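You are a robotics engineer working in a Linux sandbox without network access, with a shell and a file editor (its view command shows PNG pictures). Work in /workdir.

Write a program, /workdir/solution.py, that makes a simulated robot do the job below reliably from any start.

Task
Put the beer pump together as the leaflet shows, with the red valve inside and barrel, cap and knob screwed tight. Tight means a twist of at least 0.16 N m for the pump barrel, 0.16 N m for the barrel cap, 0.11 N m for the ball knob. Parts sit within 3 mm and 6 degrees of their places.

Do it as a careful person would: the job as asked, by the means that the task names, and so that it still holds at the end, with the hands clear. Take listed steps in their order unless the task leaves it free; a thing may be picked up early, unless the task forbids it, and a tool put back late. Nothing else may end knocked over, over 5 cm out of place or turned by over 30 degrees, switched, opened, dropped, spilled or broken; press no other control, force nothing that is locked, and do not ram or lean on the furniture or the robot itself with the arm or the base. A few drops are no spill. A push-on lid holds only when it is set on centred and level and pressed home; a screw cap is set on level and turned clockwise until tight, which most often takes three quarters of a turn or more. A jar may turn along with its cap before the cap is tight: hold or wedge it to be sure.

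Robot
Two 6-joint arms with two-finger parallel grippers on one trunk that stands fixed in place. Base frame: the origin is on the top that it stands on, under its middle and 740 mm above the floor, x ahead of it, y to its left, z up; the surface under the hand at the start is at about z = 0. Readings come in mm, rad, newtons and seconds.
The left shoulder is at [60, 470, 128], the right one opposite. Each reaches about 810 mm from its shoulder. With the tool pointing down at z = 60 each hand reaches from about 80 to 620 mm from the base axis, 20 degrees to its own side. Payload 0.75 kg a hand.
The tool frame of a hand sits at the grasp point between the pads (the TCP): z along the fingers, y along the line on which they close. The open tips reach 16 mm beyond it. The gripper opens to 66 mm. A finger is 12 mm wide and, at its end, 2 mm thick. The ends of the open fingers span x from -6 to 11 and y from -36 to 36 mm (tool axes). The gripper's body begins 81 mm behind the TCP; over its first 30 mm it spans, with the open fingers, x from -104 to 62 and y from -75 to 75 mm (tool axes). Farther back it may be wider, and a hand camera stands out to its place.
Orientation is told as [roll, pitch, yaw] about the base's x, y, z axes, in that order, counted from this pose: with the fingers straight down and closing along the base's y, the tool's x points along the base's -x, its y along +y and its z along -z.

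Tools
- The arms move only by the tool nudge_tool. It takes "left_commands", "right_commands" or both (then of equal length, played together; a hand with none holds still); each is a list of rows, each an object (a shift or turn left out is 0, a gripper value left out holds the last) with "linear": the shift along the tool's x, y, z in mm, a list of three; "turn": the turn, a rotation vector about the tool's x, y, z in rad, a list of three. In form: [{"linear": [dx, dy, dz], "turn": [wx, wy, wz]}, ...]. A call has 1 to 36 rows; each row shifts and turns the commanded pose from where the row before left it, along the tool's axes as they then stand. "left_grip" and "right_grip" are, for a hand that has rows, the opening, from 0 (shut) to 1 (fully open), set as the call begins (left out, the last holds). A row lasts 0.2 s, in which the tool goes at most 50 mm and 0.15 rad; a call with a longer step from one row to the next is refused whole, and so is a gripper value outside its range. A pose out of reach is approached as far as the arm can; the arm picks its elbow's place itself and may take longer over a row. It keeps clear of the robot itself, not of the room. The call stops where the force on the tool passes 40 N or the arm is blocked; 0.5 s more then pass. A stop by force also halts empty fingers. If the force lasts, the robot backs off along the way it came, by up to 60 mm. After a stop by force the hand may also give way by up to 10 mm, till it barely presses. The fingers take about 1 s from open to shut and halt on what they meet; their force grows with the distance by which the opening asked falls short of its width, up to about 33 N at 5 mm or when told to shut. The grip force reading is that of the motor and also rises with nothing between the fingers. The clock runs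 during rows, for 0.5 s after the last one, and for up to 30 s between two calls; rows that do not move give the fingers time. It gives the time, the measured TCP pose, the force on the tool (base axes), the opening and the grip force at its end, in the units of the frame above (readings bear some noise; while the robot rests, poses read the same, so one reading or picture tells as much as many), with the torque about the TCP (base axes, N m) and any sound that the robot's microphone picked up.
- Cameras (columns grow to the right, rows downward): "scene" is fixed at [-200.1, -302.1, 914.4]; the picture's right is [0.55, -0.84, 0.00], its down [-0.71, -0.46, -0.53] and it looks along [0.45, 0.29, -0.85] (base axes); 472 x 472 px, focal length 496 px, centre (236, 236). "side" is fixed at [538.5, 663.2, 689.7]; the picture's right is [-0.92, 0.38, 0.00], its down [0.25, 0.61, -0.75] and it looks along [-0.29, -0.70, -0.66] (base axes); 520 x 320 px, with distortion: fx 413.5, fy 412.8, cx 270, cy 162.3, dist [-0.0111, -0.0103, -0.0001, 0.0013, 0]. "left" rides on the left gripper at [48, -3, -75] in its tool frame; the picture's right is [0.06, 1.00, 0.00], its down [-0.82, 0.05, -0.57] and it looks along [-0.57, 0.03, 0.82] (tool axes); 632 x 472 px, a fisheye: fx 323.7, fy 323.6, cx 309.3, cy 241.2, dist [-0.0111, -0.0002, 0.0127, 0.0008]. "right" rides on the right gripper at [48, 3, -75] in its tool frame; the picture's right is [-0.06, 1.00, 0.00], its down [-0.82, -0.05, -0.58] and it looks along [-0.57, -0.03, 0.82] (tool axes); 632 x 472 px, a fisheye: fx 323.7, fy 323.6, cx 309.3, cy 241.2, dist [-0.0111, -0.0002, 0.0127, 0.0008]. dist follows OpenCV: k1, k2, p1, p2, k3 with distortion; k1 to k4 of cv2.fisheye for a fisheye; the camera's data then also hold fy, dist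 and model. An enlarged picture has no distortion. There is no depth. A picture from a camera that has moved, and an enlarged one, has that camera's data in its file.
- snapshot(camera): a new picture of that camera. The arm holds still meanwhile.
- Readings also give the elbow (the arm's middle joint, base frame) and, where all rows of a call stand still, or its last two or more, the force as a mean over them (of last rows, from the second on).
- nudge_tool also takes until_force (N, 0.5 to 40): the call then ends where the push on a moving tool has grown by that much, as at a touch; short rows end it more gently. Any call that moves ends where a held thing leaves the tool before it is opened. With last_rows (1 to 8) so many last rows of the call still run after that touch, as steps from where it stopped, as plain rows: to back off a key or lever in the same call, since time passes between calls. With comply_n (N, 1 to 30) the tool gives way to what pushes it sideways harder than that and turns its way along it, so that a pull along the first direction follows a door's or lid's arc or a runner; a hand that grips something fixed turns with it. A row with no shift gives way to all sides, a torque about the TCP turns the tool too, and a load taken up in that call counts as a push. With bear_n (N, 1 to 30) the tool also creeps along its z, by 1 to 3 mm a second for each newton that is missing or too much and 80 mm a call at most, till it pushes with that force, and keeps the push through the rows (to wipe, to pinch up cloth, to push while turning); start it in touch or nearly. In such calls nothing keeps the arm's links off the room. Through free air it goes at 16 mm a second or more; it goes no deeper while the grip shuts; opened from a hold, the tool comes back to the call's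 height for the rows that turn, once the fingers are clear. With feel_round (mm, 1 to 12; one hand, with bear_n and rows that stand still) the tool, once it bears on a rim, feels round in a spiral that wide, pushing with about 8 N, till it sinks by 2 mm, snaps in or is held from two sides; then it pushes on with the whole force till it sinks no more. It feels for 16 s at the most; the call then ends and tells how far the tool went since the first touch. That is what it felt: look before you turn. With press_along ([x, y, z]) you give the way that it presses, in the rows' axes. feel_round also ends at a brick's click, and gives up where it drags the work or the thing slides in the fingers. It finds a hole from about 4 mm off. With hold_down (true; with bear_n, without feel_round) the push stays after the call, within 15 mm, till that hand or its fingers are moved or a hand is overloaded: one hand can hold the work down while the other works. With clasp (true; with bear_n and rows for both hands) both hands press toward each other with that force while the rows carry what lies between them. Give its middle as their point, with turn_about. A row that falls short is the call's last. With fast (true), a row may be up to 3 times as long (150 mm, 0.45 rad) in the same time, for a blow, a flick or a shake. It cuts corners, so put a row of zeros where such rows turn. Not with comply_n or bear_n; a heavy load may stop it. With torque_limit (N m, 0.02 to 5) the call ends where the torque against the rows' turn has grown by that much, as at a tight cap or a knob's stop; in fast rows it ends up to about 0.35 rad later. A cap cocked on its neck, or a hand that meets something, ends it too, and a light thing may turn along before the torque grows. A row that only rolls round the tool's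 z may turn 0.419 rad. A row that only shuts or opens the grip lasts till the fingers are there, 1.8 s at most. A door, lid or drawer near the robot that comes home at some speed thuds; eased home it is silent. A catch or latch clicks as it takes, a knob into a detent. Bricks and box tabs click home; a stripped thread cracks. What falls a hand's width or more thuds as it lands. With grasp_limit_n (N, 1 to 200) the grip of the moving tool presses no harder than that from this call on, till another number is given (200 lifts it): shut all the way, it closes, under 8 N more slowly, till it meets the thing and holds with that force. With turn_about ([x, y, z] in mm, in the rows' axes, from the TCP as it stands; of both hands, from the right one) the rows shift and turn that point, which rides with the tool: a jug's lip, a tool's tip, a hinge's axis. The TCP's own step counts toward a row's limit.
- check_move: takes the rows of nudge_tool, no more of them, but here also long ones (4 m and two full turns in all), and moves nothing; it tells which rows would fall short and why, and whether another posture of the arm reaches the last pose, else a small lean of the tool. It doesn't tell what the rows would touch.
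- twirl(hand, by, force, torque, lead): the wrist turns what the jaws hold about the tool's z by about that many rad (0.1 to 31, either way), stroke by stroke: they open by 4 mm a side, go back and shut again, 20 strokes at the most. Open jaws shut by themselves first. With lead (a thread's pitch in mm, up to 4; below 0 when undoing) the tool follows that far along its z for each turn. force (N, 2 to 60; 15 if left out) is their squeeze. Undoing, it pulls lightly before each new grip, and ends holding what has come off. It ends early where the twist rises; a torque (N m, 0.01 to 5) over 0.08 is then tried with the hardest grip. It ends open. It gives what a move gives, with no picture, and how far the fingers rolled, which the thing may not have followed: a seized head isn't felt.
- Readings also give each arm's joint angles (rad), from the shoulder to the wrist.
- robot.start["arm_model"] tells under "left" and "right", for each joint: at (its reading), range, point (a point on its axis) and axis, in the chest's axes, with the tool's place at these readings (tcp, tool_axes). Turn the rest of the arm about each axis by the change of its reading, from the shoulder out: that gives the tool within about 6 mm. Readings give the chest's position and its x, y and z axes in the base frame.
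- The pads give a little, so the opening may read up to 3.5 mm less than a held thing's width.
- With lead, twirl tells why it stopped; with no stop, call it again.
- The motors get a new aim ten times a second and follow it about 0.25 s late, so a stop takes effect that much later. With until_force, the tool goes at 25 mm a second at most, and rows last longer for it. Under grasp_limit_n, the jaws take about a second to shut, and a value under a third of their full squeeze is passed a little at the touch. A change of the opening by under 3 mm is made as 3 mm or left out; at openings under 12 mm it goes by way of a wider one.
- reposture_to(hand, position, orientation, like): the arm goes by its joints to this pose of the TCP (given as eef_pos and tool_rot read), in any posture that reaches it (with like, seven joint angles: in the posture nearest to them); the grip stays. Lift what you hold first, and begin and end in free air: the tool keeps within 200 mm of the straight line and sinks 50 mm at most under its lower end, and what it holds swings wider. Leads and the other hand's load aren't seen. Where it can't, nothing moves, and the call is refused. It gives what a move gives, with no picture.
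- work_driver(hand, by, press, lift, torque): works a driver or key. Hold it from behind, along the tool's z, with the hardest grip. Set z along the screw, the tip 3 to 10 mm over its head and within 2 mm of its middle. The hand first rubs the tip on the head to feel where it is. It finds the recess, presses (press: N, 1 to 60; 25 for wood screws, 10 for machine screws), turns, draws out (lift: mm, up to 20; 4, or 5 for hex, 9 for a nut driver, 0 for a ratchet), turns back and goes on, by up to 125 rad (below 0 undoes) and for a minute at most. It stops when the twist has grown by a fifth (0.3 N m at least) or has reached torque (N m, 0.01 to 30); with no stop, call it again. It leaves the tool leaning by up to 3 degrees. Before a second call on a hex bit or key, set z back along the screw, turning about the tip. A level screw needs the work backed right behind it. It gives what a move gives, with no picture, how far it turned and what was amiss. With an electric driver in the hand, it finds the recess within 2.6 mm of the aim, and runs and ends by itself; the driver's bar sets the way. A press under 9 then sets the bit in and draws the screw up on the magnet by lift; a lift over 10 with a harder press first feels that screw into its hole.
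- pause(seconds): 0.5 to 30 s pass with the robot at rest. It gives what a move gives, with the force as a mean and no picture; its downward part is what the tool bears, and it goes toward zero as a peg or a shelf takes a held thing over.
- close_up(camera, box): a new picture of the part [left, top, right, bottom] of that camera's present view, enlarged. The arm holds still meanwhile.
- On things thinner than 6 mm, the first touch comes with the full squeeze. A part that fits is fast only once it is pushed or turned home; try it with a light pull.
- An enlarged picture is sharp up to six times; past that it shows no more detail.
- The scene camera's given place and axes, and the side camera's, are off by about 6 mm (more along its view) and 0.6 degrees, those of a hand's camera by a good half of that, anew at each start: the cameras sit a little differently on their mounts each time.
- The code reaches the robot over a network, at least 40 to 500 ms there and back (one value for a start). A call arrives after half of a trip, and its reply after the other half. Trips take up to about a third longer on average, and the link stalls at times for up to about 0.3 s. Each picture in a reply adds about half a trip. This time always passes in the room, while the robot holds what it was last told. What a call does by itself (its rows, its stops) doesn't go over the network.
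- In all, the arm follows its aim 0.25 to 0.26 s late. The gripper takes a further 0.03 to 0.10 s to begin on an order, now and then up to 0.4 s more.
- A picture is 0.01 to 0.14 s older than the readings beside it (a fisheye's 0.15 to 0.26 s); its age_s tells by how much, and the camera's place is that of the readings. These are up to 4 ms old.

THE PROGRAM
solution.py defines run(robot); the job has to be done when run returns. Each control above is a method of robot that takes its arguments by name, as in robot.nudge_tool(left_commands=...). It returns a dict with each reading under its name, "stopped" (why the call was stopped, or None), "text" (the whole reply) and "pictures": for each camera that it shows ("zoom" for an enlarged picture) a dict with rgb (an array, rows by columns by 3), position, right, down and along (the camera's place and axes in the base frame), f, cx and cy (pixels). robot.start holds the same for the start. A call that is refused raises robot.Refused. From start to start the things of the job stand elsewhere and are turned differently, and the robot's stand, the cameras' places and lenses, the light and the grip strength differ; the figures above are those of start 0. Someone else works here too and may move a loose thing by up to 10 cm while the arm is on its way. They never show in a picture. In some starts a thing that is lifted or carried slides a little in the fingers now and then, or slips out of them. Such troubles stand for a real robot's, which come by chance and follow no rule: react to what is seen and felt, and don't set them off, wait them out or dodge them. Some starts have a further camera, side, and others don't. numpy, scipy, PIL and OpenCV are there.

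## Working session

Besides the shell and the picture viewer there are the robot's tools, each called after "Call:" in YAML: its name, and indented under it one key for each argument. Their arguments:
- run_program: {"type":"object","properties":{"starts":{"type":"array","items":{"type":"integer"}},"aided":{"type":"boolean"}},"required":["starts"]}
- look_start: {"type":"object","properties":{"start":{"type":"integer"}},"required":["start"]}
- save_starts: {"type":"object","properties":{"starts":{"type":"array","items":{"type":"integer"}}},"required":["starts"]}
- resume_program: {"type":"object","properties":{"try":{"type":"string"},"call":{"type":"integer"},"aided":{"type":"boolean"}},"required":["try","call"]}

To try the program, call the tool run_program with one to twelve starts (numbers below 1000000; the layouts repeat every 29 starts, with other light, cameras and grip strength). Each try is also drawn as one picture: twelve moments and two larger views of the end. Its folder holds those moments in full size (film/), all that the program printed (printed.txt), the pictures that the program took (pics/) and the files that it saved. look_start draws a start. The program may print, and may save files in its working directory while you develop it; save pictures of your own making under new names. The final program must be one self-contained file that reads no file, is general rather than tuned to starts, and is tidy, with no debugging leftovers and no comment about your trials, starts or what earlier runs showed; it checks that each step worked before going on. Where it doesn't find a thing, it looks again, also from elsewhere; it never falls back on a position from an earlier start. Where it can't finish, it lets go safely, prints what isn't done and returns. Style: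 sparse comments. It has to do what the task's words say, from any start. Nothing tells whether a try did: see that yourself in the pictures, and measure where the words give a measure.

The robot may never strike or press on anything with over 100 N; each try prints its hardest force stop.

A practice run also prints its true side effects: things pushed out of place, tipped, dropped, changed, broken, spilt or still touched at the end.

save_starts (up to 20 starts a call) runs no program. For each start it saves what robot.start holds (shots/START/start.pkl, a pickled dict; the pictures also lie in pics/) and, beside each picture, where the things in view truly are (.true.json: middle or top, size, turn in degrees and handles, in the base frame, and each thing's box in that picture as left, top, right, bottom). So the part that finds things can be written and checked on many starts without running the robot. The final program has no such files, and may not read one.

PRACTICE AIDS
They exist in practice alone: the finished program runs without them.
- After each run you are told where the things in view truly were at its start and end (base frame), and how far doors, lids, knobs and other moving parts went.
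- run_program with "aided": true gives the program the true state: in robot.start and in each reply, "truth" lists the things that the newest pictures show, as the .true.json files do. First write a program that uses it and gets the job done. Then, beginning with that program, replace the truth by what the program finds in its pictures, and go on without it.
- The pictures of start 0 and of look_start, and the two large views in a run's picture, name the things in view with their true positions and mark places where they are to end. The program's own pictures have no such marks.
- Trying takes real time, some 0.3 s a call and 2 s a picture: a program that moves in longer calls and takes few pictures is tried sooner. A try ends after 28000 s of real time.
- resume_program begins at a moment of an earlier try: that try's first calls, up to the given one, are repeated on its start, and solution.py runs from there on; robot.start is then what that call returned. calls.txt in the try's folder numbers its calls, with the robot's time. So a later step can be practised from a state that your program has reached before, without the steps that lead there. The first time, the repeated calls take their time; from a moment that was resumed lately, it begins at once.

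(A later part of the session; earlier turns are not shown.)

```bash
cd /workdir && wc -l src/*.py exp/aid.py && cat build.sh && cat src/a_kin.py src/b_fit.py
```

```text
  181 src/a_kin.py
  307 src/b_fit.py
  135 src/c_shapes.py
  365 src/d_arm.py
  120 src/e_world.py
  233 src/f_senses.py
  177 src/g_handling.py
  385 src/h_pump.py
   97 exp/aid.py
 2000 total
#!/bin/bash
cd /workdir; cat src/*.py "$@" > solution.py; python -m py_compile solution.py
"""Assembles the beer pump: valve, barrel, plunger, cap and knob, in the leaflet's order."""
import copy
from collections import namedtuple
from functools import cached_property

import cv2
import numpy as np
from scipy.optimize import least_squares
from scipy.spatial import ConvexHull
from scipy.spatial.distance import cdist
from scipy.spatial.transform import Rotation


class Trouble(Exception):
    """A step didn't work out; the caller may look again and retry."""


# ---------------------------------------------------------------- geometry

UP = np.array([0.0, 0.0, 1.0])
DOWNWARD = np.diag([-1.0, 1.0, -1.0])
ALL_ROUND = np.arange(24) * np.pi / 12


def vec(*a):
    return np.array(a, float)


def norm(v):
    return float(np.linalg.norm(v))


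def unit(v):
    v = np.asarray(v, float)
    return v / (np.linalg.norm(v, axis=-1, keepdims=True) + 1e-12)


def rot(v):
    return cv2.Rodrigues(np.asarray(v, float))[0]


def rotvec(R):
    return Rotation.from_matrix(R).as_rotvec()


def heading(a):
    return vec(np.cos(a), np.sin(a), 0.0)


def bearing(v):
    return float(np.arctan2(v[1], v[0]))


def wrap(a):
    return (a + np.pi) % (2 * np.pi) - np.pi


def angle(a, b):
    return float(np.arccos(np.clip(unit(a) @ unit(b), -1, 1)))


def swing(a, b):
    """The smallest rotation that takes direction a to direction b."""
    a, b = unit(a), unit(b)
    c = np.cross(a, b)
    if norm(c) < 1e-9 and a @ b < 0:
        return rot(np.pi * unit(np.cross(a, vec(1, 0, 0) if abs(a[2]) > 0.5 else UP)))
    return rot(unit(c) * np.arctan2(norm(c), a @ b))


class Pose:
    def __init__(self, p=(0, 0, 0), R=None):
        self.p = np.array(p, float)
        self.R = np.eye(3) if R is None else np.array(R, float)

    def __matmul__(self, o):
        return Pose(self.p + self.R @ o.p, self.R @ o.R)

    def __call__(self, x):
        return np.asarray(x, float) @ self.R.T + self.p

    def inv(self):
        return Pose(-self.R.T @ self.p, self.R.T)

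    def moved(self, d):
        return Pose(self.p + d, self.R)

    def at(self, height):
        return self.p + height * self.R[:, 2]

    @property
    def z(self):
        return self.R[:, 2]


def nudged(pose, d):
    return Pose(pose.p + d[:3], rot(d[3:]) @ pose.R)


def offset(pose, base):
    return np.r_[pose.p - base.p, rotvec(pose.R @ base.R.T)]


def spun(pose, turns):
    return [Pose(pose.p, pose.R @ rot(UP * a)) for a in turns]


def segment_distance(X, a, b):
    t = np.clip((X - a) @ (b - a) / ((b - a) @ (b - a)), 0, 1)
    return np.linalg.norm(X - a - t[..., None] * (b - a), axis=-1)


def tool_axes(yaw, lean=0.0):
    """Fingers down, the camera looking toward yaw; lean tips the fingers toward yaw as well."""
    return rot(UP * yaw) @ rot([0, -lean, 0]) @ DOWNWARD


# ---------------------------------------------------------------- an arm's joints

SIDE = {"left": 1.0, "right": -1.0}
UPPER, FORE, HAND, CRANK = 305.85, 300.0, 199.7, 0.1958
Q_LOW = vec(-3.05, -1.81, 0.04, -3.05, 0.25, -3.05)
Q_HIGH = vec(3.05, 1.22, 3.10, 3.05, 2.19, 3.05)


def shoulder(hand):
    return vec(60.0, 470.0 * SIDE[hand], 128.0)


def about(axis, a):
    R = np.zeros(np.shape(a) + (3, 3))
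    i, j = (axis + 1) % 3, (axis + 2) % 3
    R[..., axis, axis] = 1
    R[..., i, i] = R[..., j, j] = np.cos(a)
    R[..., j, i] = np.sin(a)
    R[..., i, j] = -np.sin(a)
    return R


def chain(hand, q):
    """For one posture or many: the tool's place and axes, the elbow, the wrist and the joints' axes."""
    s = -SIDE[hand]
    R0 = about(2, s * q[..., 0])
    elbow = shoulder(hand) + UPPER * (R0 @ about(1, q[..., 1] + CRANK))[..., 2]
    R1 = R0 @ about(1, q[..., 1] + q[..., 2]) @ about(2, s * q[..., 3])
    wrist = elbow + FORE * R1[..., 2]
    R = R1 @ about(1, q[..., 4]) @ about(2, s * q[..., 5])
    axes = np.stack([s * R0[..., 2], R0[..., 1], R0[..., 1], s * R1[..., 2], R1[..., 1], s * R[..., 2]], -2)
    return wrist + HAND * R[..., 2], R, elbow, wrist, axes


def forward(hand, q):
    return Pose(*chain(hand, np.asarray(q, float))[:2])


def gravity(hand, q, load=0.0):
    """Roughly the torque about each joint (N m) of the arm's weight and of a load on the TCP (N)."""
    p, R, elbow, wrist, axes = chain(hand, q)
    masses = ((1.0, elbow, 2), (0.9, wrist, 3), (0.7, p + R @ vec(-15, 0, -100), 6), (load / 9.81, p, 6))
    origins = np.stack([p * 0 + shoulder(hand)] * 2 + [elbow] + [wrist] * 3, -2)
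    return sum(-9.81e-3 * m * np.cross(axes, x[..., None, :] - origins)[..., 2] * (np.arange(6) < n)
               for m, x, n in masses)


def inverse(hand, p, R, flipped=False):
    """The elbow-up posture for one pose or many; NaN where the arm is too short."""
    s, f = -SIDE[hand], -1 if flipped else 1
    x, y, z = np.moveaxis(p - HAND * R[..., 2] - shoulder(hand), -1, 0)
    d = np.sqrt(x * x + y * y + z * z)
    d = np.where((d > 100) & (d < UPPER + FORE - 0.2), d, np.nan)
    head, dip = np.arctan2(y, x), np.arctan2(np.hypot(x, y), z)
    a = dip - np.arccos((UPPER ** 2 + d * d - FORE ** 2) / (2 * UPPER * d))
    b = dip + np.arccos((FORE ** 2 + d * d - UPPER ** 2) / (2 * FORE * d))
    M = about(1, -b) @ about(2, -head) @ R
    return np.stack([s * head, a - CRANK, b - a + CRANK, s * np.arctan2(f * M[..., 1, 2], f * M[..., 0, 2]),
                     f * np.arccos(np.clip(M[..., 2, 2], -1, 1)), s * np.arctan2(f * M[..., 2, 1], -f * M[..., 2, 0])], -1)


def leeway(q):
    """How far a posture is from the joints' limits and from a stretched elbow (rad)."""
    return np.nan_to_num(np.minimum(np.minimum(q - Q_LOW, Q_HIGH - q).min(-1), (q[..., 2] - 0.33) / 2), nan=-1.0)


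# ---------------------------------------------------------------- pictures

class View:
    """A picture with its lens; `at` is the camera's pose in the frame that things are fitted in."""

    def __init__(self, pic, at=None):
        self.rgb = pic["rgb"]
        self.h, self.w = self.rgb.shape[:2]
        self.f = float(pic["f"])
        self.scale = vec(self.f, pic.get("fy", self.f))
        self.centre = vec(pic["cx"], pic["cy"]) - 0.5
        self.model, self.dist = pic.get("model"), pic.get("dist")
        self.told = Pose(pic["position"], rot(rotvec(np.c_[pic["right"], pic["down"], pic["along"]])))
        self.at = at or self.told
        # For every fourth pixel, how far off the nearest thing is that stands in the way.
        self.front = np.full((self.h // 4 + 2, self.w // 4 + 2), np.inf)

    def project(self, X):
        x = (np.asarray(X, float) - self.at.p) @ self.at.R
        if self.model != "fisheye":
            return x[..., :2] / np.maximum(x[..., 2:], 1.0) * self.scale + self.centre
        r = np.hypot(x[..., 0], x[..., 1]) + 1e-9
        t = np.minimum(np.arctan2(r, x[..., 2]), 1.6)
        return x[..., :2] * (t * self.bulge(t) / r)[..., None] * self.scale + self.centre

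    def bulge(self, t):
        s, k = t * t, self.dist
        return 1 + s * (k[0] + s * (k[1] + s * (k[2] + s * k[3])))

    def ray(self, px):
        u = (np.asarray(px, float) - self.centre) / self.scale
        if self.model != "fisheye":
            return unit(np.concatenate([u, np.ones_like(u[..., :1])], -1)) @ self.at.R.T
        d = t = np.linalg.norm(u, axis=-1, keepdims=True) + 1e-9
        for _ in range(5):
            t = d / self.bulge(t)
        return np.concatenate([u * np.sin(t) / d, np.cos(t)], -1) @ self.at.R.T

    def on_level(self, px, z):
        d = self.ray(px)
        return self.at.p + d * (z - self.at.p[2]) / np.minimum(d[..., 2:], -1e-3)

    def behind(self, balls=(), hulls=()):
        """The same view with these balls and convex things standing in it."""
        rays = self.ray(4.0 * np.moveaxis(np.indices(self.front.shape)[::-1], 0, -1))
        front = np.where(rays @ self.at.z > 0.5, self.front, 0.0)
        for ball in balls:
            to = ball[:3] - self.at.p
            along = rays @ to
            gap = ball[3] ** 2 - to @ to + along ** 2
            hit = (gap > 0) & (along > 0)
            front[hit] = np.minimum(front[hit], along[hit] - np.sqrt(gap[hit]))
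        for corners in hulls:
            front = np.minimum(front, entry(ConvexHull(corners).equations, self.at.p, rays))
        out = copy.copy(self)
        out.front = front
        return out

    def shows(self, px, distance=1e4):
        ok = (px[..., 0] >= 3) & (px[..., 0] < self.w - 4) & (px[..., 1] >= 3) & (px[..., 1] < self.h - 4)
        i = np.where(ok[..., None], np.round(px / 4), 0).astype(int)
        return ok & (self.front[i[..., 1], i[..., 0]] > distance)

    def sees(self, X):
        return self.shows(self.project(X), np.linalg.norm(X - self.at.p, axis=-1))

    @cached_property
    def smooth(self):
        return cv2.GaussianBlur(self.rgb.astype(np.float32), (0, 0), 0.9)

    @cached_property
    def tones(self):
        """Per pixel: darkness, redness against greenness, and paleness."""
        r, g, b = np.moveaxis(self.smooth, 2, 0)
        grey = (r + g + b) / 3
        return np.dstack([-grey, (r - g) * 1.5, (b - 0.6 * r) * 1.8]) / (float(np.percentile(grey, 80)) + 10)


def entry(faces, eye, rays):
    """How far along each ray a convex solid begins; infinite where the ray misses it."""
    slope = rays @ faces[:, :3].T + 1e-12
    t = -(eye @ faces[:, :3].T + faces[:, 3]) / slope
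    enter, leave = np.where(slope < 0, t, -np.inf).max(-1), np.where(slope > 0, t, np.inf).min(-1)
    return np.where((enter < leave) & (leave > 0), enter, np.inf)


def sample(img, px):
    px = np.asarray(px, np.float32)
    flat = px.reshape(-1, 2)
    flat = np.concatenate([flat, np.zeros((500 - len(flat) % 500, 2), np.float32)]).reshape(-1, 500, 2)
    out = cv2.remap(img, flat, None, cv2.INTER_LINEAR, borderMode=cv2.BORDER_REPLICATE)
    return out.reshape((-1,) + img.shape[2:])[:px.size // 2].reshape(px.shape[:-1] + img.shape[2:])


# ---------------------------------------------------------------- shapes and their edges

AIR, PLAIN, WHITE, RED, GREEN, BLACK, SHADE = range(7)


class Shape:
    """A solid made of turned pieces, rods, balls and rounded bars; its edge points lie `grain` apart."""

    def __init__(self, grain=2.5):
        self.solids, self.rings, self.rods, self.balls = [], [], [], []
        self.grain, self.floor = grain, -1.0

    def turned(self, stuff, outline, bore=0.0, rings=None, sides=True):
        o = np.array(outline, float)
        zs = o[:, 1] + 1e-4 * np.arange(len(o))

        def inside(X, e):
            r, z = np.hypot(X[..., 0], X[..., 1]), X[..., 2]
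            reach = np.minimum(np.interp(z - e, zs, o[:, 0]), np.interp(z + e, zs, o[:, 0]))
            return (z > zs[0] + e) & (z < zs[-1] - e) & (r < reach - e) & (r > (bore + e if bore else -1))
        wide = o[:, 0].max()
        self.solids.append((stuff, inside, vec(-wide, -wide, zs[0]), vec(wide, wide, zs[-1])))
        self.rings += [(r, z * UP, False) for r, z in (o if rings is None else o[list(rings)])]
        if sides:
            self.rods += [(a[1] * UP, b[1] * UP, a[0], b[0]) for a, b in zip(o, o[1:]) if b[1] - a[1] > 2.5]
        return self

    def crease(self, *rings):
        self.rings += [(r, z * UP, True) for r, z in rings]
        return self

    def rod(self, stuff, a, b, ra, rb, edges=True):
        a, b = vec(*a), vec(*b)

        def inside(X, e):
            t = np.clip((X - a) @ (b - a) / ((b - a) @ (b - a)), 0, 1)
            return np.linalg.norm(X - a - t[..., None] * (b - a), axis=-1) < ra + (rb - ra) * t - e
        self.solids.append((stuff, inside, np.minimum(a - ra, b - rb), np.maximum(a + ra, b + rb)))
        if edges:
            self.rods.append((a, b, ra, rb))
        return self

    def ball(self, stuff, c, r):
        c = vec(*c)
        self.solids.append((stuff, lambda X, e: np.linalg.norm(X - c, axis=-1) < r - e, c - r, c + r))
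        self.balls.append((c, r))
        return self

    def bar(self, stuff, c, half, r):
        c, core = vec(*c), vec(*half) - r
        self.solids.append((stuff, lambda X, e: np.linalg.norm(np.maximum(np.abs(X - c) - core, 0), axis=-1) < r - e,
                            c - half, c + half))
        for k in range(3):
            for s in ((1, 1), (1, -1), (-1, 1), (-1, -1)):
                self.rods.append((c + core * np.insert(s, k, -1), c + core * np.insert(s, k, 1), r, r))
        return self

    def joined(self, other, d):
        out = Shape(self.grain)
        out.solids = self.solids + [(stuff, lambda X, e, inside=inside: inside(X - d, e), low + d, high + d)
                                    for stuff, inside, low, high in other.solids]
        out.rings = self.rings + [(r, c + d, crease) for r, c, crease in other.rings]
        out.rods = self.rods + [(a + d, b + d, ra, rb) for a, b, ra, rb in other.rods]
        out.balls = self.balls + [(c + d, r) for c, r in other.balls]
        return out

    def above(self, floor):
        out = copy.copy(self)
        out.floor = floor
        return out

    def circle(self, r, c, F=np.eye(3)):
        a = np.linspace(0, 2 * np.pi, max(int(6.3 * r / self.grain), 12), endpoint=False)
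        return c + np.c_[r * np.cos(a), r * np.sin(a), 0 * a] @ F.T, np.c_[-np.sin(a), np.cos(a), 0 * a] @ F.T

    def outline(self, eye):
        """Candidate edge points as seen from eye: places, tangents and whether each is a crease."""
        pieces = [(*self.circle(r, c), crease) for r, c, crease in self.rings]
        for a, b, ra, rb in self.rods:
            u, n = unit(b - a), max(int(norm(b - a) / self.grain), 2)
            along = (eye - a) @ u
            out = eye - a - along * u
            c = (ra + (rb - ra) * along / norm(b - a)) / (norm(out) + 1e-6)
            for s in (1, -1) if abs(c) < 1 else ():
                w = c * unit(out) + s * np.sqrt(1 - c * c) * np.cross(u, unit(out))
                run = b - a + (rb - ra) * w
                pieces.append((a + ra * w + (np.arange(n)[:, None] + 0.5) / n * run, np.tile(unit(run), (n, 1)), False))
        for c, r in self.balls:
            k = min(r / norm(eye - c), 1.0)
            pieces.append((*self.circle(r * np.sqrt(1 - k * k), c + r * k * unit(eye - c), swing(UP, eye - c)), False))
        X, T, C = zip(*pieces)
        return np.concatenate(X), np.concatenate(T), np.repeat(C, [len(x) for x in X])

    def first_hit(self, X, toward, steps, e):
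        stuff = np.zeros((len(X), len(steps)), np.uint8)
        slope = 1 / np.where(np.abs(toward) < 1e-9, 1e-9, toward)
        for s, inside, low, high in self.solids:
            a, b = (low - X) * slope, (high - X) * slope
            near, far = np.minimum(a, b).max(1), np.maximum(a, b).min(1)
            rows = np.nonzero(near < far)[0]
            i, k = np.nonzero((steps > near[rows, None]) & (steps < far[rows, None]))
            hit = inside(X[rows[i]] + steps[k, None] * toward[rows[i]], e)
            stuff[rows[i[hit]], k[hit]] = s
        return stuff[np.arange(len(X)), np.argmax(stuff > 0, 1)]

    def edges(self, eye):
        """The visible edges: place, sideways direction, and the stuff on either side."""
        X, T, C = self.outline(eye)
        toward = unit(eye - X)
        far = np.r_[np.arange(240, 24, -4.0), np.arange(24, 4, -1.0), np.arange(4, -0.1, -0.5)]
        free = self.first_hit(X, toward, far, 0.2) == AIR
        i = np.nonzero(free & (np.abs((T * toward).sum(1)) < 0.97) & (X[:, 2] > self.floor))[0]
        N = unit(np.cross(T[i], toward[i]))
        plus, minus = (self.first_hit(X[i] + s * 0.6 * N, toward[i], np.r_[far, -far[-2::-1]], 0.0) for s in (1, -1))
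        use = (plus != minus) | C[i]
        return X[i][use], N[use], plus[use], minus[use]


def contrast(plus, minus):
    """For each edge, the mix of tones that rises across it; all zero where the way isn't known."""
    out = np.zeros((len(plus), 3))
    top, s = np.maximum(plus, minus), np.where(plus > minus, 1.0, -1.0)
    for stuff, channel, sign in ((SHADE, 0, 1), (BLACK, 0, 1), (GREEN, 1, -1), (RED, 1, 1), (WHITE, 2, 1)):
        m = (top == stuff) & (plus != minus)
        out[m, channel] = sign * s[m]
    return out


class Sight:
    """The edges of one shape in one view."""

    def __init__(self, view, shape, pose):
        self.view = view
        self.X, self.N, plus, minus = shape.edges(pose.inv()(view.at.p))
        self.mix = contrast(plus, minus)
        self.known = self.mix.any(1)
        self.worth = np.where(self.known, 1.0, 0.4)
        # A black edge doesn't show against the black robot, even if that is behind it.
        self.distance = np.where(np.maximum(plus, minus) == BLACK, 1e4, np.linalg.norm(pose(self.X) - view.at.p, axis=1))
        self.place(pose)

    def place(self, pose):
        self.px = self.view.project(pose(self.X))
        d = self.view.project(pose(self.X + 0.1 * self.N)) - self.px
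        self.n = unit(d)
        self.seen = self.view.shows(self.px, self.distance)
        self.per_mm = 10 * float(np.median(np.linalg.norm(d[self.seen], axis=1))) if self.seen.any() else 1.0

    def strength(self, px, gap=1.0):
        """How well each edge shows if it lies at px (edges, places, 2)."""
        n = self.n[:, None] * gap
        d = sample(self.view.tones, px + n) - sample(self.view.tones, px - n)
        s = np.where(self.known[:, None], (d * self.mix[:, None]).sum(2), 0.7 * np.linalg.norm(d, axis=2))
        return np.where(self.view.shows(px, self.distance[:, None]), s, 0)

    def best_shift(self, reach):
        """The shift in the picture, up to reach mm, that lays the edges best, and how well it does."""
        best, reach = np.zeros(2), reach * self.per_mm
        step = max(reach / 12, 1.0)
        while True:
            g = np.arange(-round(reach / step), round(reach / step) + 1) * step
            S = best + np.stack(np.meshgrid(g, g), -1).reshape(-1, 2)
            score = self.worth @ np.clip(self.strength(self.px[:, None] + S, step), -0.1, 0.3)
            best = S[np.argmax(score)]
            if step <= 1.5:
                return best, score.max()
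            reach, step = 1.5 * step, max(step / 3, 1.0)

    def search(self, reach):
        """Each edge's offset along its normal, and the weight that it earns."""
        step = 0.5 if reach < 8 else 1.0
        t = np.arange(-np.ceil(reach) - 1, np.ceil(reach) + 1.1, step)
        s = self.strength(self.px[:, None] + t[None, :, None] * self.n[:, None])
        peak = (s[:, 1:-1] >= s[:, :-2]) & (s[:, 1:-1] > s[:, 2:])
        k = np.argmax(np.where(peak, s[:, 1:-1], -1) * np.exp(-0.7 * (t[1:-1] / reach) ** 2), 1) + 1
        i = np.arange(len(k))
        a, b, c = s[i, k - 1], s[i, k], s[i, k + 1]
        off = t[k] + step * np.clip(0.5 * (a - c) / np.minimum(a - 2 * b + c, -1e-6), -0.5, 0.5)
        return off, np.clip((b - 0.025) / 0.06, 0, 1) * peak[i, k - 1] * self.seen


# info: about the pose's shift and turn; shown: the part of the edges that is in sight;
# share: the part of those that was found; score: their length, less some of those not found.
Fit = namedtuple("Fit", "pose info shown share score")


def fit(view, shape, pose, loose, shift=0.0, reach=3.0):
    """Lays the shape's edges on the picture's. loose: how far the pose may be off (shift, turn)."""
    hold, prior = np.diag(1 / np.square(loose)), pose
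    for it, part in enumerate((None, 1, 1, 0.7, 0.5, 0.35, 0.25, 0.15, 0.1, 0.1)):
        if it in (0, 2, 6):
            s = Sight(view, shape, pose)
        s.place(pose)
        if s.seen.sum() < 8:
            return Fit(prior, np.zeros((6, 6)), 0.0, 0.0, 0.0)
        if part is None:
            off, w, r = s.n @ s.best_shift(shift)[0], s.seen * 1.0, 6.0
        else:
            r = max(reach * part * s.per_mm, 2.0)
            off, w = s.search(r)
        J = np.stack([((view.project(nudged(pose, e * np.eye(6)[k])(s.X)) - s.px) * s.n).sum(1) / e
                      for k, e in enumerate((0.05, 0.05, 0.05, 5e-4, 5e-4, 5e-4))], 1)
        d, pull = np.zeros(6), -hold @ offset(pose, prior)
        for _ in range(5):
            k = w * s.worth / (1 + ((off - J @ d) / (0.35 * r)) ** 2) / (1.2 + 0.25 * r + 0.12 * s.per_mm) ** 2
            info = J.T @ (J * k[:, None])
            d = np.linalg.solve(info + hold, pull + J.T @ (k * off))
        pose = nudged(pose, d)
    total = s.worth @ s.seen
    good = s.worth @ ((w > 0.25) & (np.abs(off - J @ d) < 1.0 + 0.2 * s.per_mm))
    return Fit(pose, info, total / s.worth.sum(), good / total, (good - 0.5 * (total - good)) * shape.grain)
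```

```bash
cd /workdir && cat src/c_shapes.py src/d_arm.py
```

```text
# ---------------------------------------------------------------- the things, z along the pump's axis

def body_shape():
    s = Shape(3.0)
    s.turned(PLAIN, [(29, 12), (21.5, 21), (21.5, 63), (24, 63), (24, 72)], rings=[], sides=False).crease((24, 71.8))
    s.turned(PLAIN, [(15, 72), (15, 83), (14.2, 84)], bore=7, rings=[], sides=False).crease((14.2, 84), (7.3, 83.6))
    s.turned(BLACK, [(34, 0), (34, 9), (29, 12)])
    for k in (1, -1):
        s.bar(BLACK, (0, k * 44, 34), (7.9, 24, 10), 5.1)
    for a, b in (((-20, 0, 54), (-55, 0, 54)), ((-55, 0, 54), (-63, 0, 46)), ((-63, 0, 46), (-63, 0, 33))):
        s.rod(PLAIN, a, b, 5, 5, edges=False)
    return s.rod(BLACK, (-47.1, 0, 60), (-50.6, 0, 77), 3.1, 5.2).ball(BLACK, (-50.6, 0, 77), 5.2)


def valve_shape():
    s = Shape(1.2).turned(RED, [(5.9, 0), (6.7, 0.8), (6.7, 13)], rings=[0, 1])
    return s.turned(RED, [(10.5, 13), (10.5, 22), (9.6, 23)]).crease((3.5, 23))


def barrel_shape():
    s = Shape().turned(PLAIN, [(22.1, 0.7), (22.1, 18.6)], bore=15.5)
    s.turned(PLAIN, [(18.5, 18.6), (18.5, 43.5)], rings=[]).turned(GREEN, [(18.9, 43.5), (18.9, 95.3)])
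    s.turned(PLAIN, [(18.5, 95.3), (18.5, 118), (18.2, 118), (18.2, 129.6)], bore=16.6, rings=[3])
    return s.turned(SHADE, [(16.7, 96), (16.7, 129.4)], bore=15.9, rings=[1], sides=False)


def plunger_shape():
    s = Shape(2.0).turned(WHITE, [(13.5, 0), (15.4, 2), (15.4, 5.3)]).turned(BLACK, [(15.4, 5.3), (15.4, 8.1)], rings=[])
    s.turned(WHITE, [(15.4, 8.1), (15.4, 12.9)])
    return s.turned(PLAIN, [(4, 12.9), (4, 175), (3, 176)], rings=[1]).crease((3, 176))


def cap_shape():
    s = Shape(2.0).turned(BLACK, [(24.1, 0), (24.1, 12.5)], bore=18.5, rings=[0]).crease((18.5, 0))
    s.turned(BLACK, [(24.1, 12.5), (23.8, 16.6), (22.7, 18)], rings=[1, 2])
    return s.turned(BLACK, [(8.5, 18), (8.5, 22.8)], rings=[1]).crease((8.5, 22.8), (4.5, 22.8))


def knob_shape():
    return Shape(1.6).turned(BLACK, [(11.4, 0), (11.8, 16)], rings=[0]).ball(BLACK, (0, 0, 27.2), 17.7)


def block_shape():
    s = Shape(4.0).bar(PLAIN, (0, 0, 9), (75, 28, 9), 0.5)
    for x, r in ((-37, 7), (45, 13)):
        s = s.joined(Shape().turned(SHADE, [(r, 10), (r, 18.1)], rings=[1], sides=False), vec(x, 0, 0))
    return s


# A patch of colour by which a thing is first noticed: where on it and within what reach, its least and greatest
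# area, and the gaps that it may have.
Mark = namedtuple("Mark", "stuff place reach least most gap", defaults=(4,))
# Where a part goes: the height of its lower end; from there, the rises at which it enters and at which it first
# rests; how high it is hidden; its thread's pitch, the twist that ends the screwing, and the push meanwhile.
Seat = namedtuple("Seat", "height entry start hidden pitch twist push", defaults=(0, 0, 0))


class Part:
    """A thing on the table, covered by balls. Its frame's origin is at its lower end.

    rests: the ways it can lie, as (tilt of its axis, height of its origin).
    holds: where to grip it, as (height on its axis, width, how far beyond the TCP); the first is for fitting it.
    """

    def __init__(self, name, shape, length, balls, mark, rests, holds=(), seat=None):
        self.name, self.shape, self.length, self.balls = name, shape, length, np.array(balls, float)
        self.mark, self.rests, self.holds, self.seat = mark, rests, holds, seat
        self.radius = float((np.hypot(*self.balls[:, :2].T) + self.balls[:, 3]).max())
        self.pose = self.last_seen = None

    def placed(self, pose=None):
        return np.c_[(pose or self.pose)(self.balls[:, :3]), self.balls[:, 3]]

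    def middle(self, pose=None):
        return (pose or self.pose).at(self.length / 2)

    def resting(self, rest, spot, yaw):
        """Its pose when it lies in that way with its middle over the spot."""
        R = about(2, yaw) @ about(1, rest[0])
        return Pose(np.r_[spot[:2] - R[:2, 2] * self.length / 2, rest[1]], R)

    def rest_of(self, pose):
        return min(self.rests, key=lambda rest: abs(rest[0] - angle(pose.z, UP)))

    def laid(self, pose):
        """The nearest pose in which it rests on the table."""
        return self.resting(self.rest_of(pose), self.middle(pose), bearing(pose.z if lying(pose) else pose.R[:, 0]))

    def lose(self, where=None):
        self.last_seen = where if where is not None or self.pose is None else self.middle()
        self.pose = None

    def take_on(self, part):
        d = part.seat.height * UP
        self.shape = self.shape.joined(part.shape, d)
        self.balls = np.r_[self.balls, part.placed(Pose(d))]
        self.length = max(self.length, part.seat.height + part.length)
        if self.length > 150:
            self.holds = [(150, 38, 2)]


def lying(pose):
    return abs(pose.z[2]) < 0.8


def column(low, high, radius, count):
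    return [(0, 0, z, radius) for z in np.linspace(low, high, count)]


def make_parts():
    wings = [(0, s * y, 34, 13) for y in (31, 45, 58) for s in (1, -1)]
    tap = [(-36, 0, 54, 9), (-58, 0, 48, 13), (-63, 0, 36, 8), (-50, 0, 73, 11), (27, 0, 52, 8)]
    rim = [(*(13 * heading(a)[:2]), 10, 14) for a in ALL_ROUND[::3]]
    return [
        Part("pump body", body_shape(), 84, [(0, 0, 4, 36), (0, 0, 36, 26), (0, 0, 64, 27)] + wings + tap,
             Mark(BLACK, (0, 0, 28), 30, 900, 9000, 30), [(0, 0)], [(67, 48, 3)]),
        Part("drying block", block_shape(), 18, [(x, y, 5, 18) for x in np.linspace(-62, 62, 8) for y in (-15, 15)],
             Mark(SHADE, (-37, 0, 18), 6, 40, 400), [(0, 0)]),
        Part("check valve", valve_shape(), 23, [(0, 0, 6, 9), (0, 0, 16, 12.5)],
             Mark(RED, (0, 0, 14), 6, 150, 900), [(0, 0), (np.pi / 2, 10.5), (1.28, 6.4), (np.pi, 23)],
             [(18, 21, 11), (16, 21, 14)], Seat(71.2, 13, 0, 13)),
        Part("pump barrel", barrel_shape(), 130, [(0, 0, 12, 25)] + column(34, 117, 22, 6),
             Mark(GREEN, (0, 0, 69), 12, 300, 3200), [(0, 0), (1.6, 22.6), (np.pi, 130)],
             [(108, 37, 0), (75, 38, 2), (55, 38, 2)], Seat(72, 23, 6.5, 0, 2.2, 0.2, 7)),
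        Part("pump plunger", plunger_shape(), 176, [(0, 0, 7, 17)] + column(24, 172, 7, 15),
             Mark(WHITE, (0, 0, 10), 10, 120, 1500, 10), [(0, 0), (1.64, 16.2)],
             [(131, 8, 2), (100, 8, 10), (60, 8, 8)], Seat(94, 108, 0, 112)),
        Part("barrel cap", cap_shape(), 23, [(0, 0, 12, 13)] + rim,
             Mark(BLACK, (0, 0, 12), 10, 600, 3400), [(0, 0), (np.pi / 2, 24), (np.pi, 23)],
             [(9, 48, 9), (9, 48, 4)], Seat(190, 80, 6, 0, 2.0, 0.2, 7)),
        Part("ball knob", knob_shape(), 45, [(0, 0, 27.2, 18), (0, 0, 8, 14)],
             Mark(BLACK, (0, 0, 25), 10, 500, 2200), [(0, 0), (1.36, 11.6)],
             [(27.2, 35, 2), (27.2, 35, 5)], Seat(259, 11, 8, 0, 1.25, 0.125, 12))]

# ---------------------------------------------------------------- the arms

MOUNT = {"left": Pose([48, -3, -74.5], rot([-0.4905, -0.4612, 1.4597])),
         "right": Pose([48, 3, -74.5], rot([-0.4687, -0.4979, 1.5745]))}
# What may differ between the readings and the true arm: joint zeros, give under weight, camera mount, foot.
ERROR_SPREAD = vec(0.025, 0.02, 0.02, 0.06, 0.045, 0.045, 0.001, 0.0015, 0.01, 0.01,
                   2.5, 2.5, 2.5, 0.005, 0.005, 0.005, 2.5, 2.5, 1.5, 0.002, 0.002)
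# How far the joints trail their aims: by friction (rad), under the arm's weight and under a push (rad per N m).
FRICTION = vec(4.9, 8.5, 7.0, 2.0, 3.0, 5.0) * 1e-3
SAG = vec(0, 2.3, 2.4, 0, 0, 0) * 1e-3
GIVE = vec(18, 4, 4, 28, 13, 70) * 1e-3
MIDDLE = vec(1.0, 0.3, 1.4, 0.0, 1.45, 0.9)
OPENING = 66.0
FINGER = vec((-4, -1.5, 18), (8.5, -1.5, 18), (-4, 4, 18), (8.5, 4, 18), (-13, -1.5, -8), (13, -1.5, -8),
             (-17, -1.5, -82), (19, -1.5, -82), (-17, 42, -46), (19, 42, -46), (-17, 42, -82), (19, 42, -82))


def true_joints(hand, errors, q):
    return q + errors[:6] + np.r_[0, errors[6:10], 0] * gravity(hand, q)


def foot(hand, errors):
    R = rot(np.r_[errors[19:21], 0])
    return Pose(shoulder(hand) - R @ shoulder(hand) + errors[16:19], R)


def true_cameras(hand, errors, q):
    p, R = chain(hand, true_joints(hand, errors, q))[:2]
    F, M = foot(hand, errors), nudged(MOUNT[hand], errors[10:16])
    return F(p + R @ M.p), F.R @ R @ M.R


def hand_balls(width):
    """Balls (x, y, z, radius in the tool frame) that cover a hand; the first ten are the fingers."""
    finger = [(2, 3, 9, 6), (2, 6, -4, 9), (2, 10, -21, 13), (0, 16, -44, 19), (0, 15, -68, 20)]
    return np.array([(x, s * (width / 2 + y), z, r) for x, y, z, r in finger for s in (1, -1)]
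                    + [(x, y, -100, 22) for x in (-18, 18) for y in (-56, -19, 19, 56)]
                    + [(48, 0, -80, 17), (-48, 0, -115, 26), (-82, 0, -108, 31), (0, 0, -150, 42), (0, 0, -200, 48)])


class Arm:
    def __init__(self, world, hand):
        self.world, self.hand = world, hand
        self.errors = np.zeros(len(ERROR_SPREAD))
        self.slack = np.zeros(6)
        self.held = self.steadies = None
        self.update(world.start)
        self.resync()

    def update(self, reply):
        h = self.hand
        R = Rotation.from_euler("xyz", reply[h + "_tool_rot"]).as_matrix() @ DOWNWARD
        self.read = Pose(reply[h + "_eef_pos"], R)
        self.q = self.joints_of(self.read, np.delete(reply[h + "_joint angles"], 2))
        self.width = float(reply[h + "_grip_width"])
        self.twist = -float(reply[h + "_wrist_torque"] @ self.read.z)

    def joints_of(self, read, near):
        q = inverse(self.hand, read.p, read.R, near[4] < 0)
        return q if np.abs(q - near).max() < 0.15 else np.array(near, float)

    def resync(self):
        self.aim = forward(self.hand, self.q - SAG * gravity(self.hand, self.q))
        self.slack[:] = 0

    def pose_at(self, q):
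        return foot(self.hand, self.errors) @ forward(self.hand, true_joints(self.hand, self.errors, q))

    @property
    def pose(self):
        return self.pose_at(self.q)

    @property
    def mount(self):
        return nudged(MOUNT[self.hand], self.errors[10:16])

    def postures(self, poses):
        """The joint readings at which the tool truly has each of these poses."""
        back = foot(self.hand, self.errors).inv()
        t = inverse(self.hand, back([pose.p for pose in poses]), back.R @ np.array([pose.R for pose in poses]))
        q = 2 * t - true_joints(self.hand, self.errors, t)
        return q + t - true_joints(self.hand, self.errors, q)

    def solve(self, pose, margin=0.05):
        q = self.postures([pose])[0]
        return q if leeway(q) > margin else None

    def balls(self, Q, width=None, load=True, slim=0.0):
        """Balls that cover the arm and its load, at each of these postures; slim thins the fingertips."""
        p, R, elbow, wrist, _ = chain(self.hand, true_joints(self.hand, self.errors, np.atleast_2d(Q)))
        B = hand_balls(self.width if width is None else width)
        B[:4, 3] -= slim
        if self.held and load:
            B = np.r_[B, self.held.part.placed(self.held.pose)]
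        links = [wrist + t * (elbow - wrist) for t in (0.15, 0.3, 0.47, 0.64, 0.82, 1)]
        links += [elbow + t * (shoulder(self.hand) - elbow) for t in (0.2, 0.4, 0.6)]
        X = np.concatenate([p[:, None] + B[:, :3] @ R.transpose(0, 2, 1), np.stack(links, 1)], 1)
        return foot(self.hand, self.errors)(X), np.r_[B[:, 3], 50, 44, 32, 32, 34, 44, 38, 34, 34]

    def room(self, Q, skip=(), **how):
        """How far the arm stays from everything at each posture (mm)."""
        return self.world.clearance(self, *self.balls(Q, **how), skip)

    # ---- moving

    def command(self, poses, grip=None, **options):
        rows, at = [], self.aim
        for pose in poses:
            d = at.inv() @ pose
            rows.append({"linear": d.p.tolist(), "turn": rotvec(d.R).tolist()})
            at = pose
        options[self.hand + "_commands"] = rows
        if grip is not None:
            options[self.hand + "_grip"] = float(np.clip(grip / OPENING, 0, 1))
        reply = self.world.call("nudge_tool", **options)
        self.aim = at
        if reply["stopped"] or norm(at.p - self.read.p) > 60:
            self.resync()
        return reply

    def aims(self, path, step, ease):
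        """Rows for a path of postures, each led by as much as friction and weight hold the joints back."""
        path = np.array([self.q] + list(path))
        P, R = chain(self.hand, path)[:2]
        cost = np.maximum(np.linalg.norm(np.diff(P, axis=0), axis=1) / step, np.abs(np.diff(path, axis=0)).max(1) / 0.22)
        turn = np.linalg.norm(Rotation.from_matrix(R[1:] @ R[:-1].transpose(0, 2, 1)).as_rotvec(), axis=1)
        length = np.r_[0, np.cumsum(np.maximum(cost, turn / min(0.115, step / 200)) + 1e-9)]
        pace = np.ones(int(np.ceil(length[-1] + (1.0 if ease and length[-1] > 0.6 else 0))))
        if ease and len(pace) > 1:
            pace[[0, -1]] = 0.5
        marks = np.cumsum(pace) / pace.sum() * length[-1]
        Q = np.stack([np.interp(marks, length, path[:, j]) for j in range(6)], 1)
        out, joint, lead = [], self.q.copy(), np.zeros(6)
        for q in Q:
            moving = np.abs(q - joint) > 0.0007
            lead = np.where(moving, np.sign(q - joint), lead)
            joint = np.where(moving, q, joint)
            out.append(q + FRICTION * lead - SAG * gravity(self.hand, q) + self.slack)
        poses, at = [], self.aim
        for q in out:
            d = offset(forward(self.hand, q), at)
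            n = int(max(norm(d[:3]) / 48, norm(d[3:]) / 0.147)) + 1
            poses += [nudged(at, d * (k + 1) / n) for k in range(n)]
            at = poses[-1]
        return poses, lead

    def follow(self, path, step=36.0, grip=None, ease=True, learn=True, **options):
        poses, lead = self.aims(path, step, ease)
        for k in range(0, len(poses), 36):
            reply = self.command(poses[k:k + 36], grip, **options)
            if reply["stopped"]:
                return reply
        miss = path[-1] - self.q
        if learn and np.abs(miss).max() > 0.06:
            self.resync()
        elif learn:
            self.slack += 0.55 * miss * np.abs(lead)
            if np.abs(self.slack).max() > 0.03:
                self.aim = forward(self.hand, self.joints_of(self.aim, self.q) - self.slack)
                self.slack[:] = 0
        return reply

    def straight(self, a, b):
        d = offset(b, a)
        n = int(max(norm(d[:3]) / 8, norm(d[3:]) / 0.04)) + 1
        path = self.postures([nudged(a, d * (k + 1) / n) for k in range(n)])
        return list(path) if leeway(path).min() > 0.005 else None

    def line(self, pose, step=25.0, **options):
        path = self.straight(self.pose, pose)
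        if path is None:
            raise Trouble("the %s arm can't reach" % self.hand)
        return self.follow(path, step, **options)

    def settle(self, pose, tolerance=0.7, point=(0, 0, 0), tries=6):
        """Corrects until that point of the tool is in its place; height counts for less."""
        for k in range(tries + 1):
            self.world.rest()
            miss = (pose(point) - self.pose(point)) * (1, 1, 0.4)
            if norm(miss) < tolerance * (1 + 0.1 * k) and norm(offset(pose, self.pose)[3:]) < 0.02:
                return True
            if k < tries:
                self.line(pose, ease=False)
        return False

    def route(self, goal, skip=(), want=22.0):
        """A clear way through joint space, or None."""
        ends = self.room([self.q, goal], skip)

        def leg(a, b):
            return a + np.linspace(0, 1, int(np.abs(b - a).max() / 0.025) + 2)[:, None] * (b - a)

        def clear(a, b):
            Q = leg(a, b)
            need = np.minimum(want, np.minimum(ends[0] - 1.5 + 35 * np.abs(Q - self.q).max(1),
                                               ends[1] - 1.5 + 35 * np.abs(Q - goal).max(1)))
            return bool(np.all(self.room(Q, skip) >= need))

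        def raised(q, by):
            pose = self.pose_at(q)
            return self.solve(pose.moved(UP * by + 0.25 * by * (shoulder(self.hand) - pose.p) * (1, 1, 0) / 500))

        # Longer trips go high, over whatever may have been moved since it was seen.
        X, radii = self.balls([self.q, goal])
        far = norm((X[0, 0] - X[1, 0])[:2]) > 70
        rises = [np.maximum(top - (X[..., 2] - radii).min(1), 0) for top in (205, 130, 70) if far]
        rises += [(0, 0), (0, 60), (60, 0), (60, 60), (0, 140), (140, 0), (140, 140), (220, 0), (0, 220), (220, 220)]
        ways = ([self.q] + [raised(q, h) for q, h in zip((self.q, goal), both) if h] + [goal] for both in rises)
        way = next((w for w in ways if all(q is not None for q in w) and all(map(clear, w, w[1:]))), None)
        way = way or self.search(goal, clear)
        return way and list(np.concatenate([leg(a, b)[1:] for a, b in zip(way, way[1:])]))

    def search(self, goal, clear):
        rng = self.world.rng
        low = np.maximum(np.minimum(self.q, goal) - vec(0.7, 0.9, 0.9, 0.6, 0.7, 1.0), Q_LOW + 0.1)
        high = np.minimum(np.maximum(self.q, goal) + vec(0.7, 0.4, 0.5, 0.6, 0.7, 1.0), Q_HIGH - 0.1)
        trees = [[[self.q]], [[goal]]]
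        for k in range(900):
            grow, other = trees[k % 2], trees[1 - k % 2]
            to = rng.uniform(low, high)
            branch = min(grow, key=lambda w: norm(w[-1] - to))
            to = branch[-1] + (to - branch[-1]) * min(1, rng.uniform(0.1, 0.7) / norm(to - branch[-1]))
            if leeway(to) < 0.05 or not clear(branch[-1], to):
                continue
            grow.append(branch + [to])
            near = min(other, key=lambda w: norm(w[-1] - to))
            if clear(to, near[-1]):
                way = grow[-1] + near[::-1] if k % 2 == 0 else near + grow[-1][::-1]
                short = [way.pop(0)]
                while way:
                    j = max(i for i in range(len(way)) if i == 0 or clear(short[-1], way[i]))
                    short.append(way[j])
                    way = way[j + 1:]
                return short
        return None

    def go(self, pose, skip=(), step=36.0, grip=None):
        goal = pose if isinstance(pose, np.ndarray) else self.solve(pose)
        if goal is None:
            raise Trouble("the %s arm can't reach" % self.hand)
        for _ in range(3):
            path = self.route(goal, skip) or self.route(goal, skip, 10.0)
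            if not path:
                raise Trouble("the %s arm has no clear way" % self.hand)
            reply = self.follow(path, step, grip)
            self.check_hold()
            if not reply["stopped"] and np.abs(goal - self.q).max() < 0.05:
                return
        raise Trouble("the %s arm doesn't get there" % self.hand)

    def check_hold(self):
        if self.held and self.width < min(0.5 * self.held.width, self.held.width - 6.5):
            part, self.held = self.held.part, None
            part.lose(self.pose.p)
            raise Trouble("the %s slipped out of the fingers" % part.name)

    def grip(self, width):
        opening = width > self.width
        self.command([self.aim], width)
        self.world.rest()
        if opening:
            self.resync()

    def press(self, force):
        """Bears straight down with about that force on what the tool touches."""
        own = gravity(self.hand, self.q)
        aim = forward(self.hand, self.q - SAG * own + GIVE * (gravity(self.hand, self.q, force) - own))
        self.command([nudged(self.aim, offset(aim, self.aim) * k / 3) for k in (1, 2, 3)])

    def roll(self, by, rate, **options):
        """Rolls the tool, clockwise if it points down. Tells whether it was stopped."""
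        rows = int(np.ceil(abs(by) / rate))
        for k in range(0, rows, 36):
            if self.command(spun(self.aim, np.arange(1, min(rows - k, 36) + 1) * by / rows), **options)["stopped"]:
                return True
        return False

    @property
    def rolled(self):
        return -SIDE[self.hand] * self.q[5]

    # ---- looking

    @staticmethod
    def fingers(width):
        return [(FINGER + (0, width / 2, 0)) * (1, s, 1) for s in (1, -1)]

    def view_of(self, pic):
        view = View(pic)
        view.arm = self
        view.q = self.q = self.joints_of(view.told @ MOUNT[self.hand].inv(), self.q)
        view.at = self.pose @ self.mount
        return view.behind(self.world.robot_balls(self), map(self.pose, self.fingers(self.width)))

    def snapshot(self):
        self.world.rest()
        return self.view_of(self.world.call("snapshot", camera=self.hand)["pictures"][self.hand])

    def close_up(self, balls, spare):
        self.world.rest()
        lens = View(self.world.start["pictures"][self.hand], self.pose @ self.mount)
        px = lens.project(balls[:, None, :3] + (balls[:, None, 3:] + spare) * np.r_[lens.at.R.T[:2], -lens.at.R.T[:2]])
        low, high, size = px.min((0, 1)), px.max((0, 1)), vec(lens.w, lens.h)
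        middle, half = np.clip((low + high) / 2, 35, size - 35), np.maximum((high - low) / 2, 35)
        box = [int(x) for x in np.r_[np.maximum(middle - half, 0), np.minimum(middle + half, size)]]
        return self.view_of(self.world.call("close_up", camera=self.hand, box=box)["pictures"]["zoom"])


class Calibration:
    """Works out both arms' errors from their cameras' sights of the pump body standing on the table."""

    def __init__(self, arms):
        self.arms = list(arms)
        self.stands, self.sights = [], []

    def new_stand(self, pose):
        self.stands.append(vec(pose.p[0], pose.p[1], bearing(pose.R[:, 0])))

    @property
    def body(self):
        x, y, yaw = self.stands[-1]
        return Pose([x, y, 0], about(2, yaw))

    def add(self, view, found):
        spread = np.linalg.inv(4 * found.info + 1e-9 * np.eye(6)) + np.diag(np.repeat([0.2, 0.001], 3) ** 2)
        weight = np.linalg.cholesky(np.linalg.inv(spread)).T
        self.sights.append((view.arm, view.q, len(self.stands) - 1, view.at.inv() @ found.pose, weight))

    def count(self, arm):
        return sum(sight[0] is arm for sight in self.sights)

    def solve(self):
        """Updates the arms and the body's stands; tells how badly each sight disagrees."""
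        n = len(ERROR_SPREAD)
        before = np.array(self.stands)

        def misses(x):
            stands = before + x[2 * n:].reshape(-1, 3) * (10, 10, 0.1)
            out = np.zeros((len(self.sights), 6))
            for k, arm in enumerate(self.arms):
                own = [i for i, s in enumerate(self.sights) if s[0] is arm]
                if own:
                    _, q, stand, seen, weight = zip(*(self.sights[i] for i in own))
                    p, R = true_cameras(arm.hand, x[k * n:k * n + n] * ERROR_SPREAD, np.array(q))
                    at = stands[list(stand)]
                    shift = p + np.einsum("nij,nj->ni", R, [s.p for s in seen]) - at * (1, 1, 0)
                    turn = rotvec(R @ np.array([s.R for s in seen]) @ about(2, -at[:, 2]))
                    out[own] = np.einsum("nij,nj->ni", np.array(weight), np.c_[shift, turn])
            return out

        def residuals(x):
            m = misses(x)
            m = m / (1 + (m * m).sum(1, keepdims=True) / 60) ** 0.3
            # The tool's place is read nearly right in the middle of the work space.
            level = [(foot(a.hand, e) @ forward(a.hand, true_joints(a.hand, e, q))).p - forward(a.hand, q).p
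                     for a, e, q in zip(self.arms, x[:2 * n].reshape(2, n) * ERROR_SPREAD, [MIDDLE] * 2)]
            return np.r_[m.ravel(), x[:2 * n], 0.1 * x[2 * n:], np.ravel(level) / 7]

        start = np.r_[np.concatenate([a.errors / ERROR_SPREAD for a in self.arms]), np.zeros(before.size)]
        x = least_squares(residuals, start, method="lm", max_nfev=15 * len(start)).x
        for k, arm in enumerate(self.arms):
            arm.errors = x[k * n:k * n + n] * ERROR_SPREAD
        self.stands = list(before + x[2 * n:].reshape(-1, 3) * (10, 10, 0.1))
        return np.linalg.norm(misses(x), axis=1)
```

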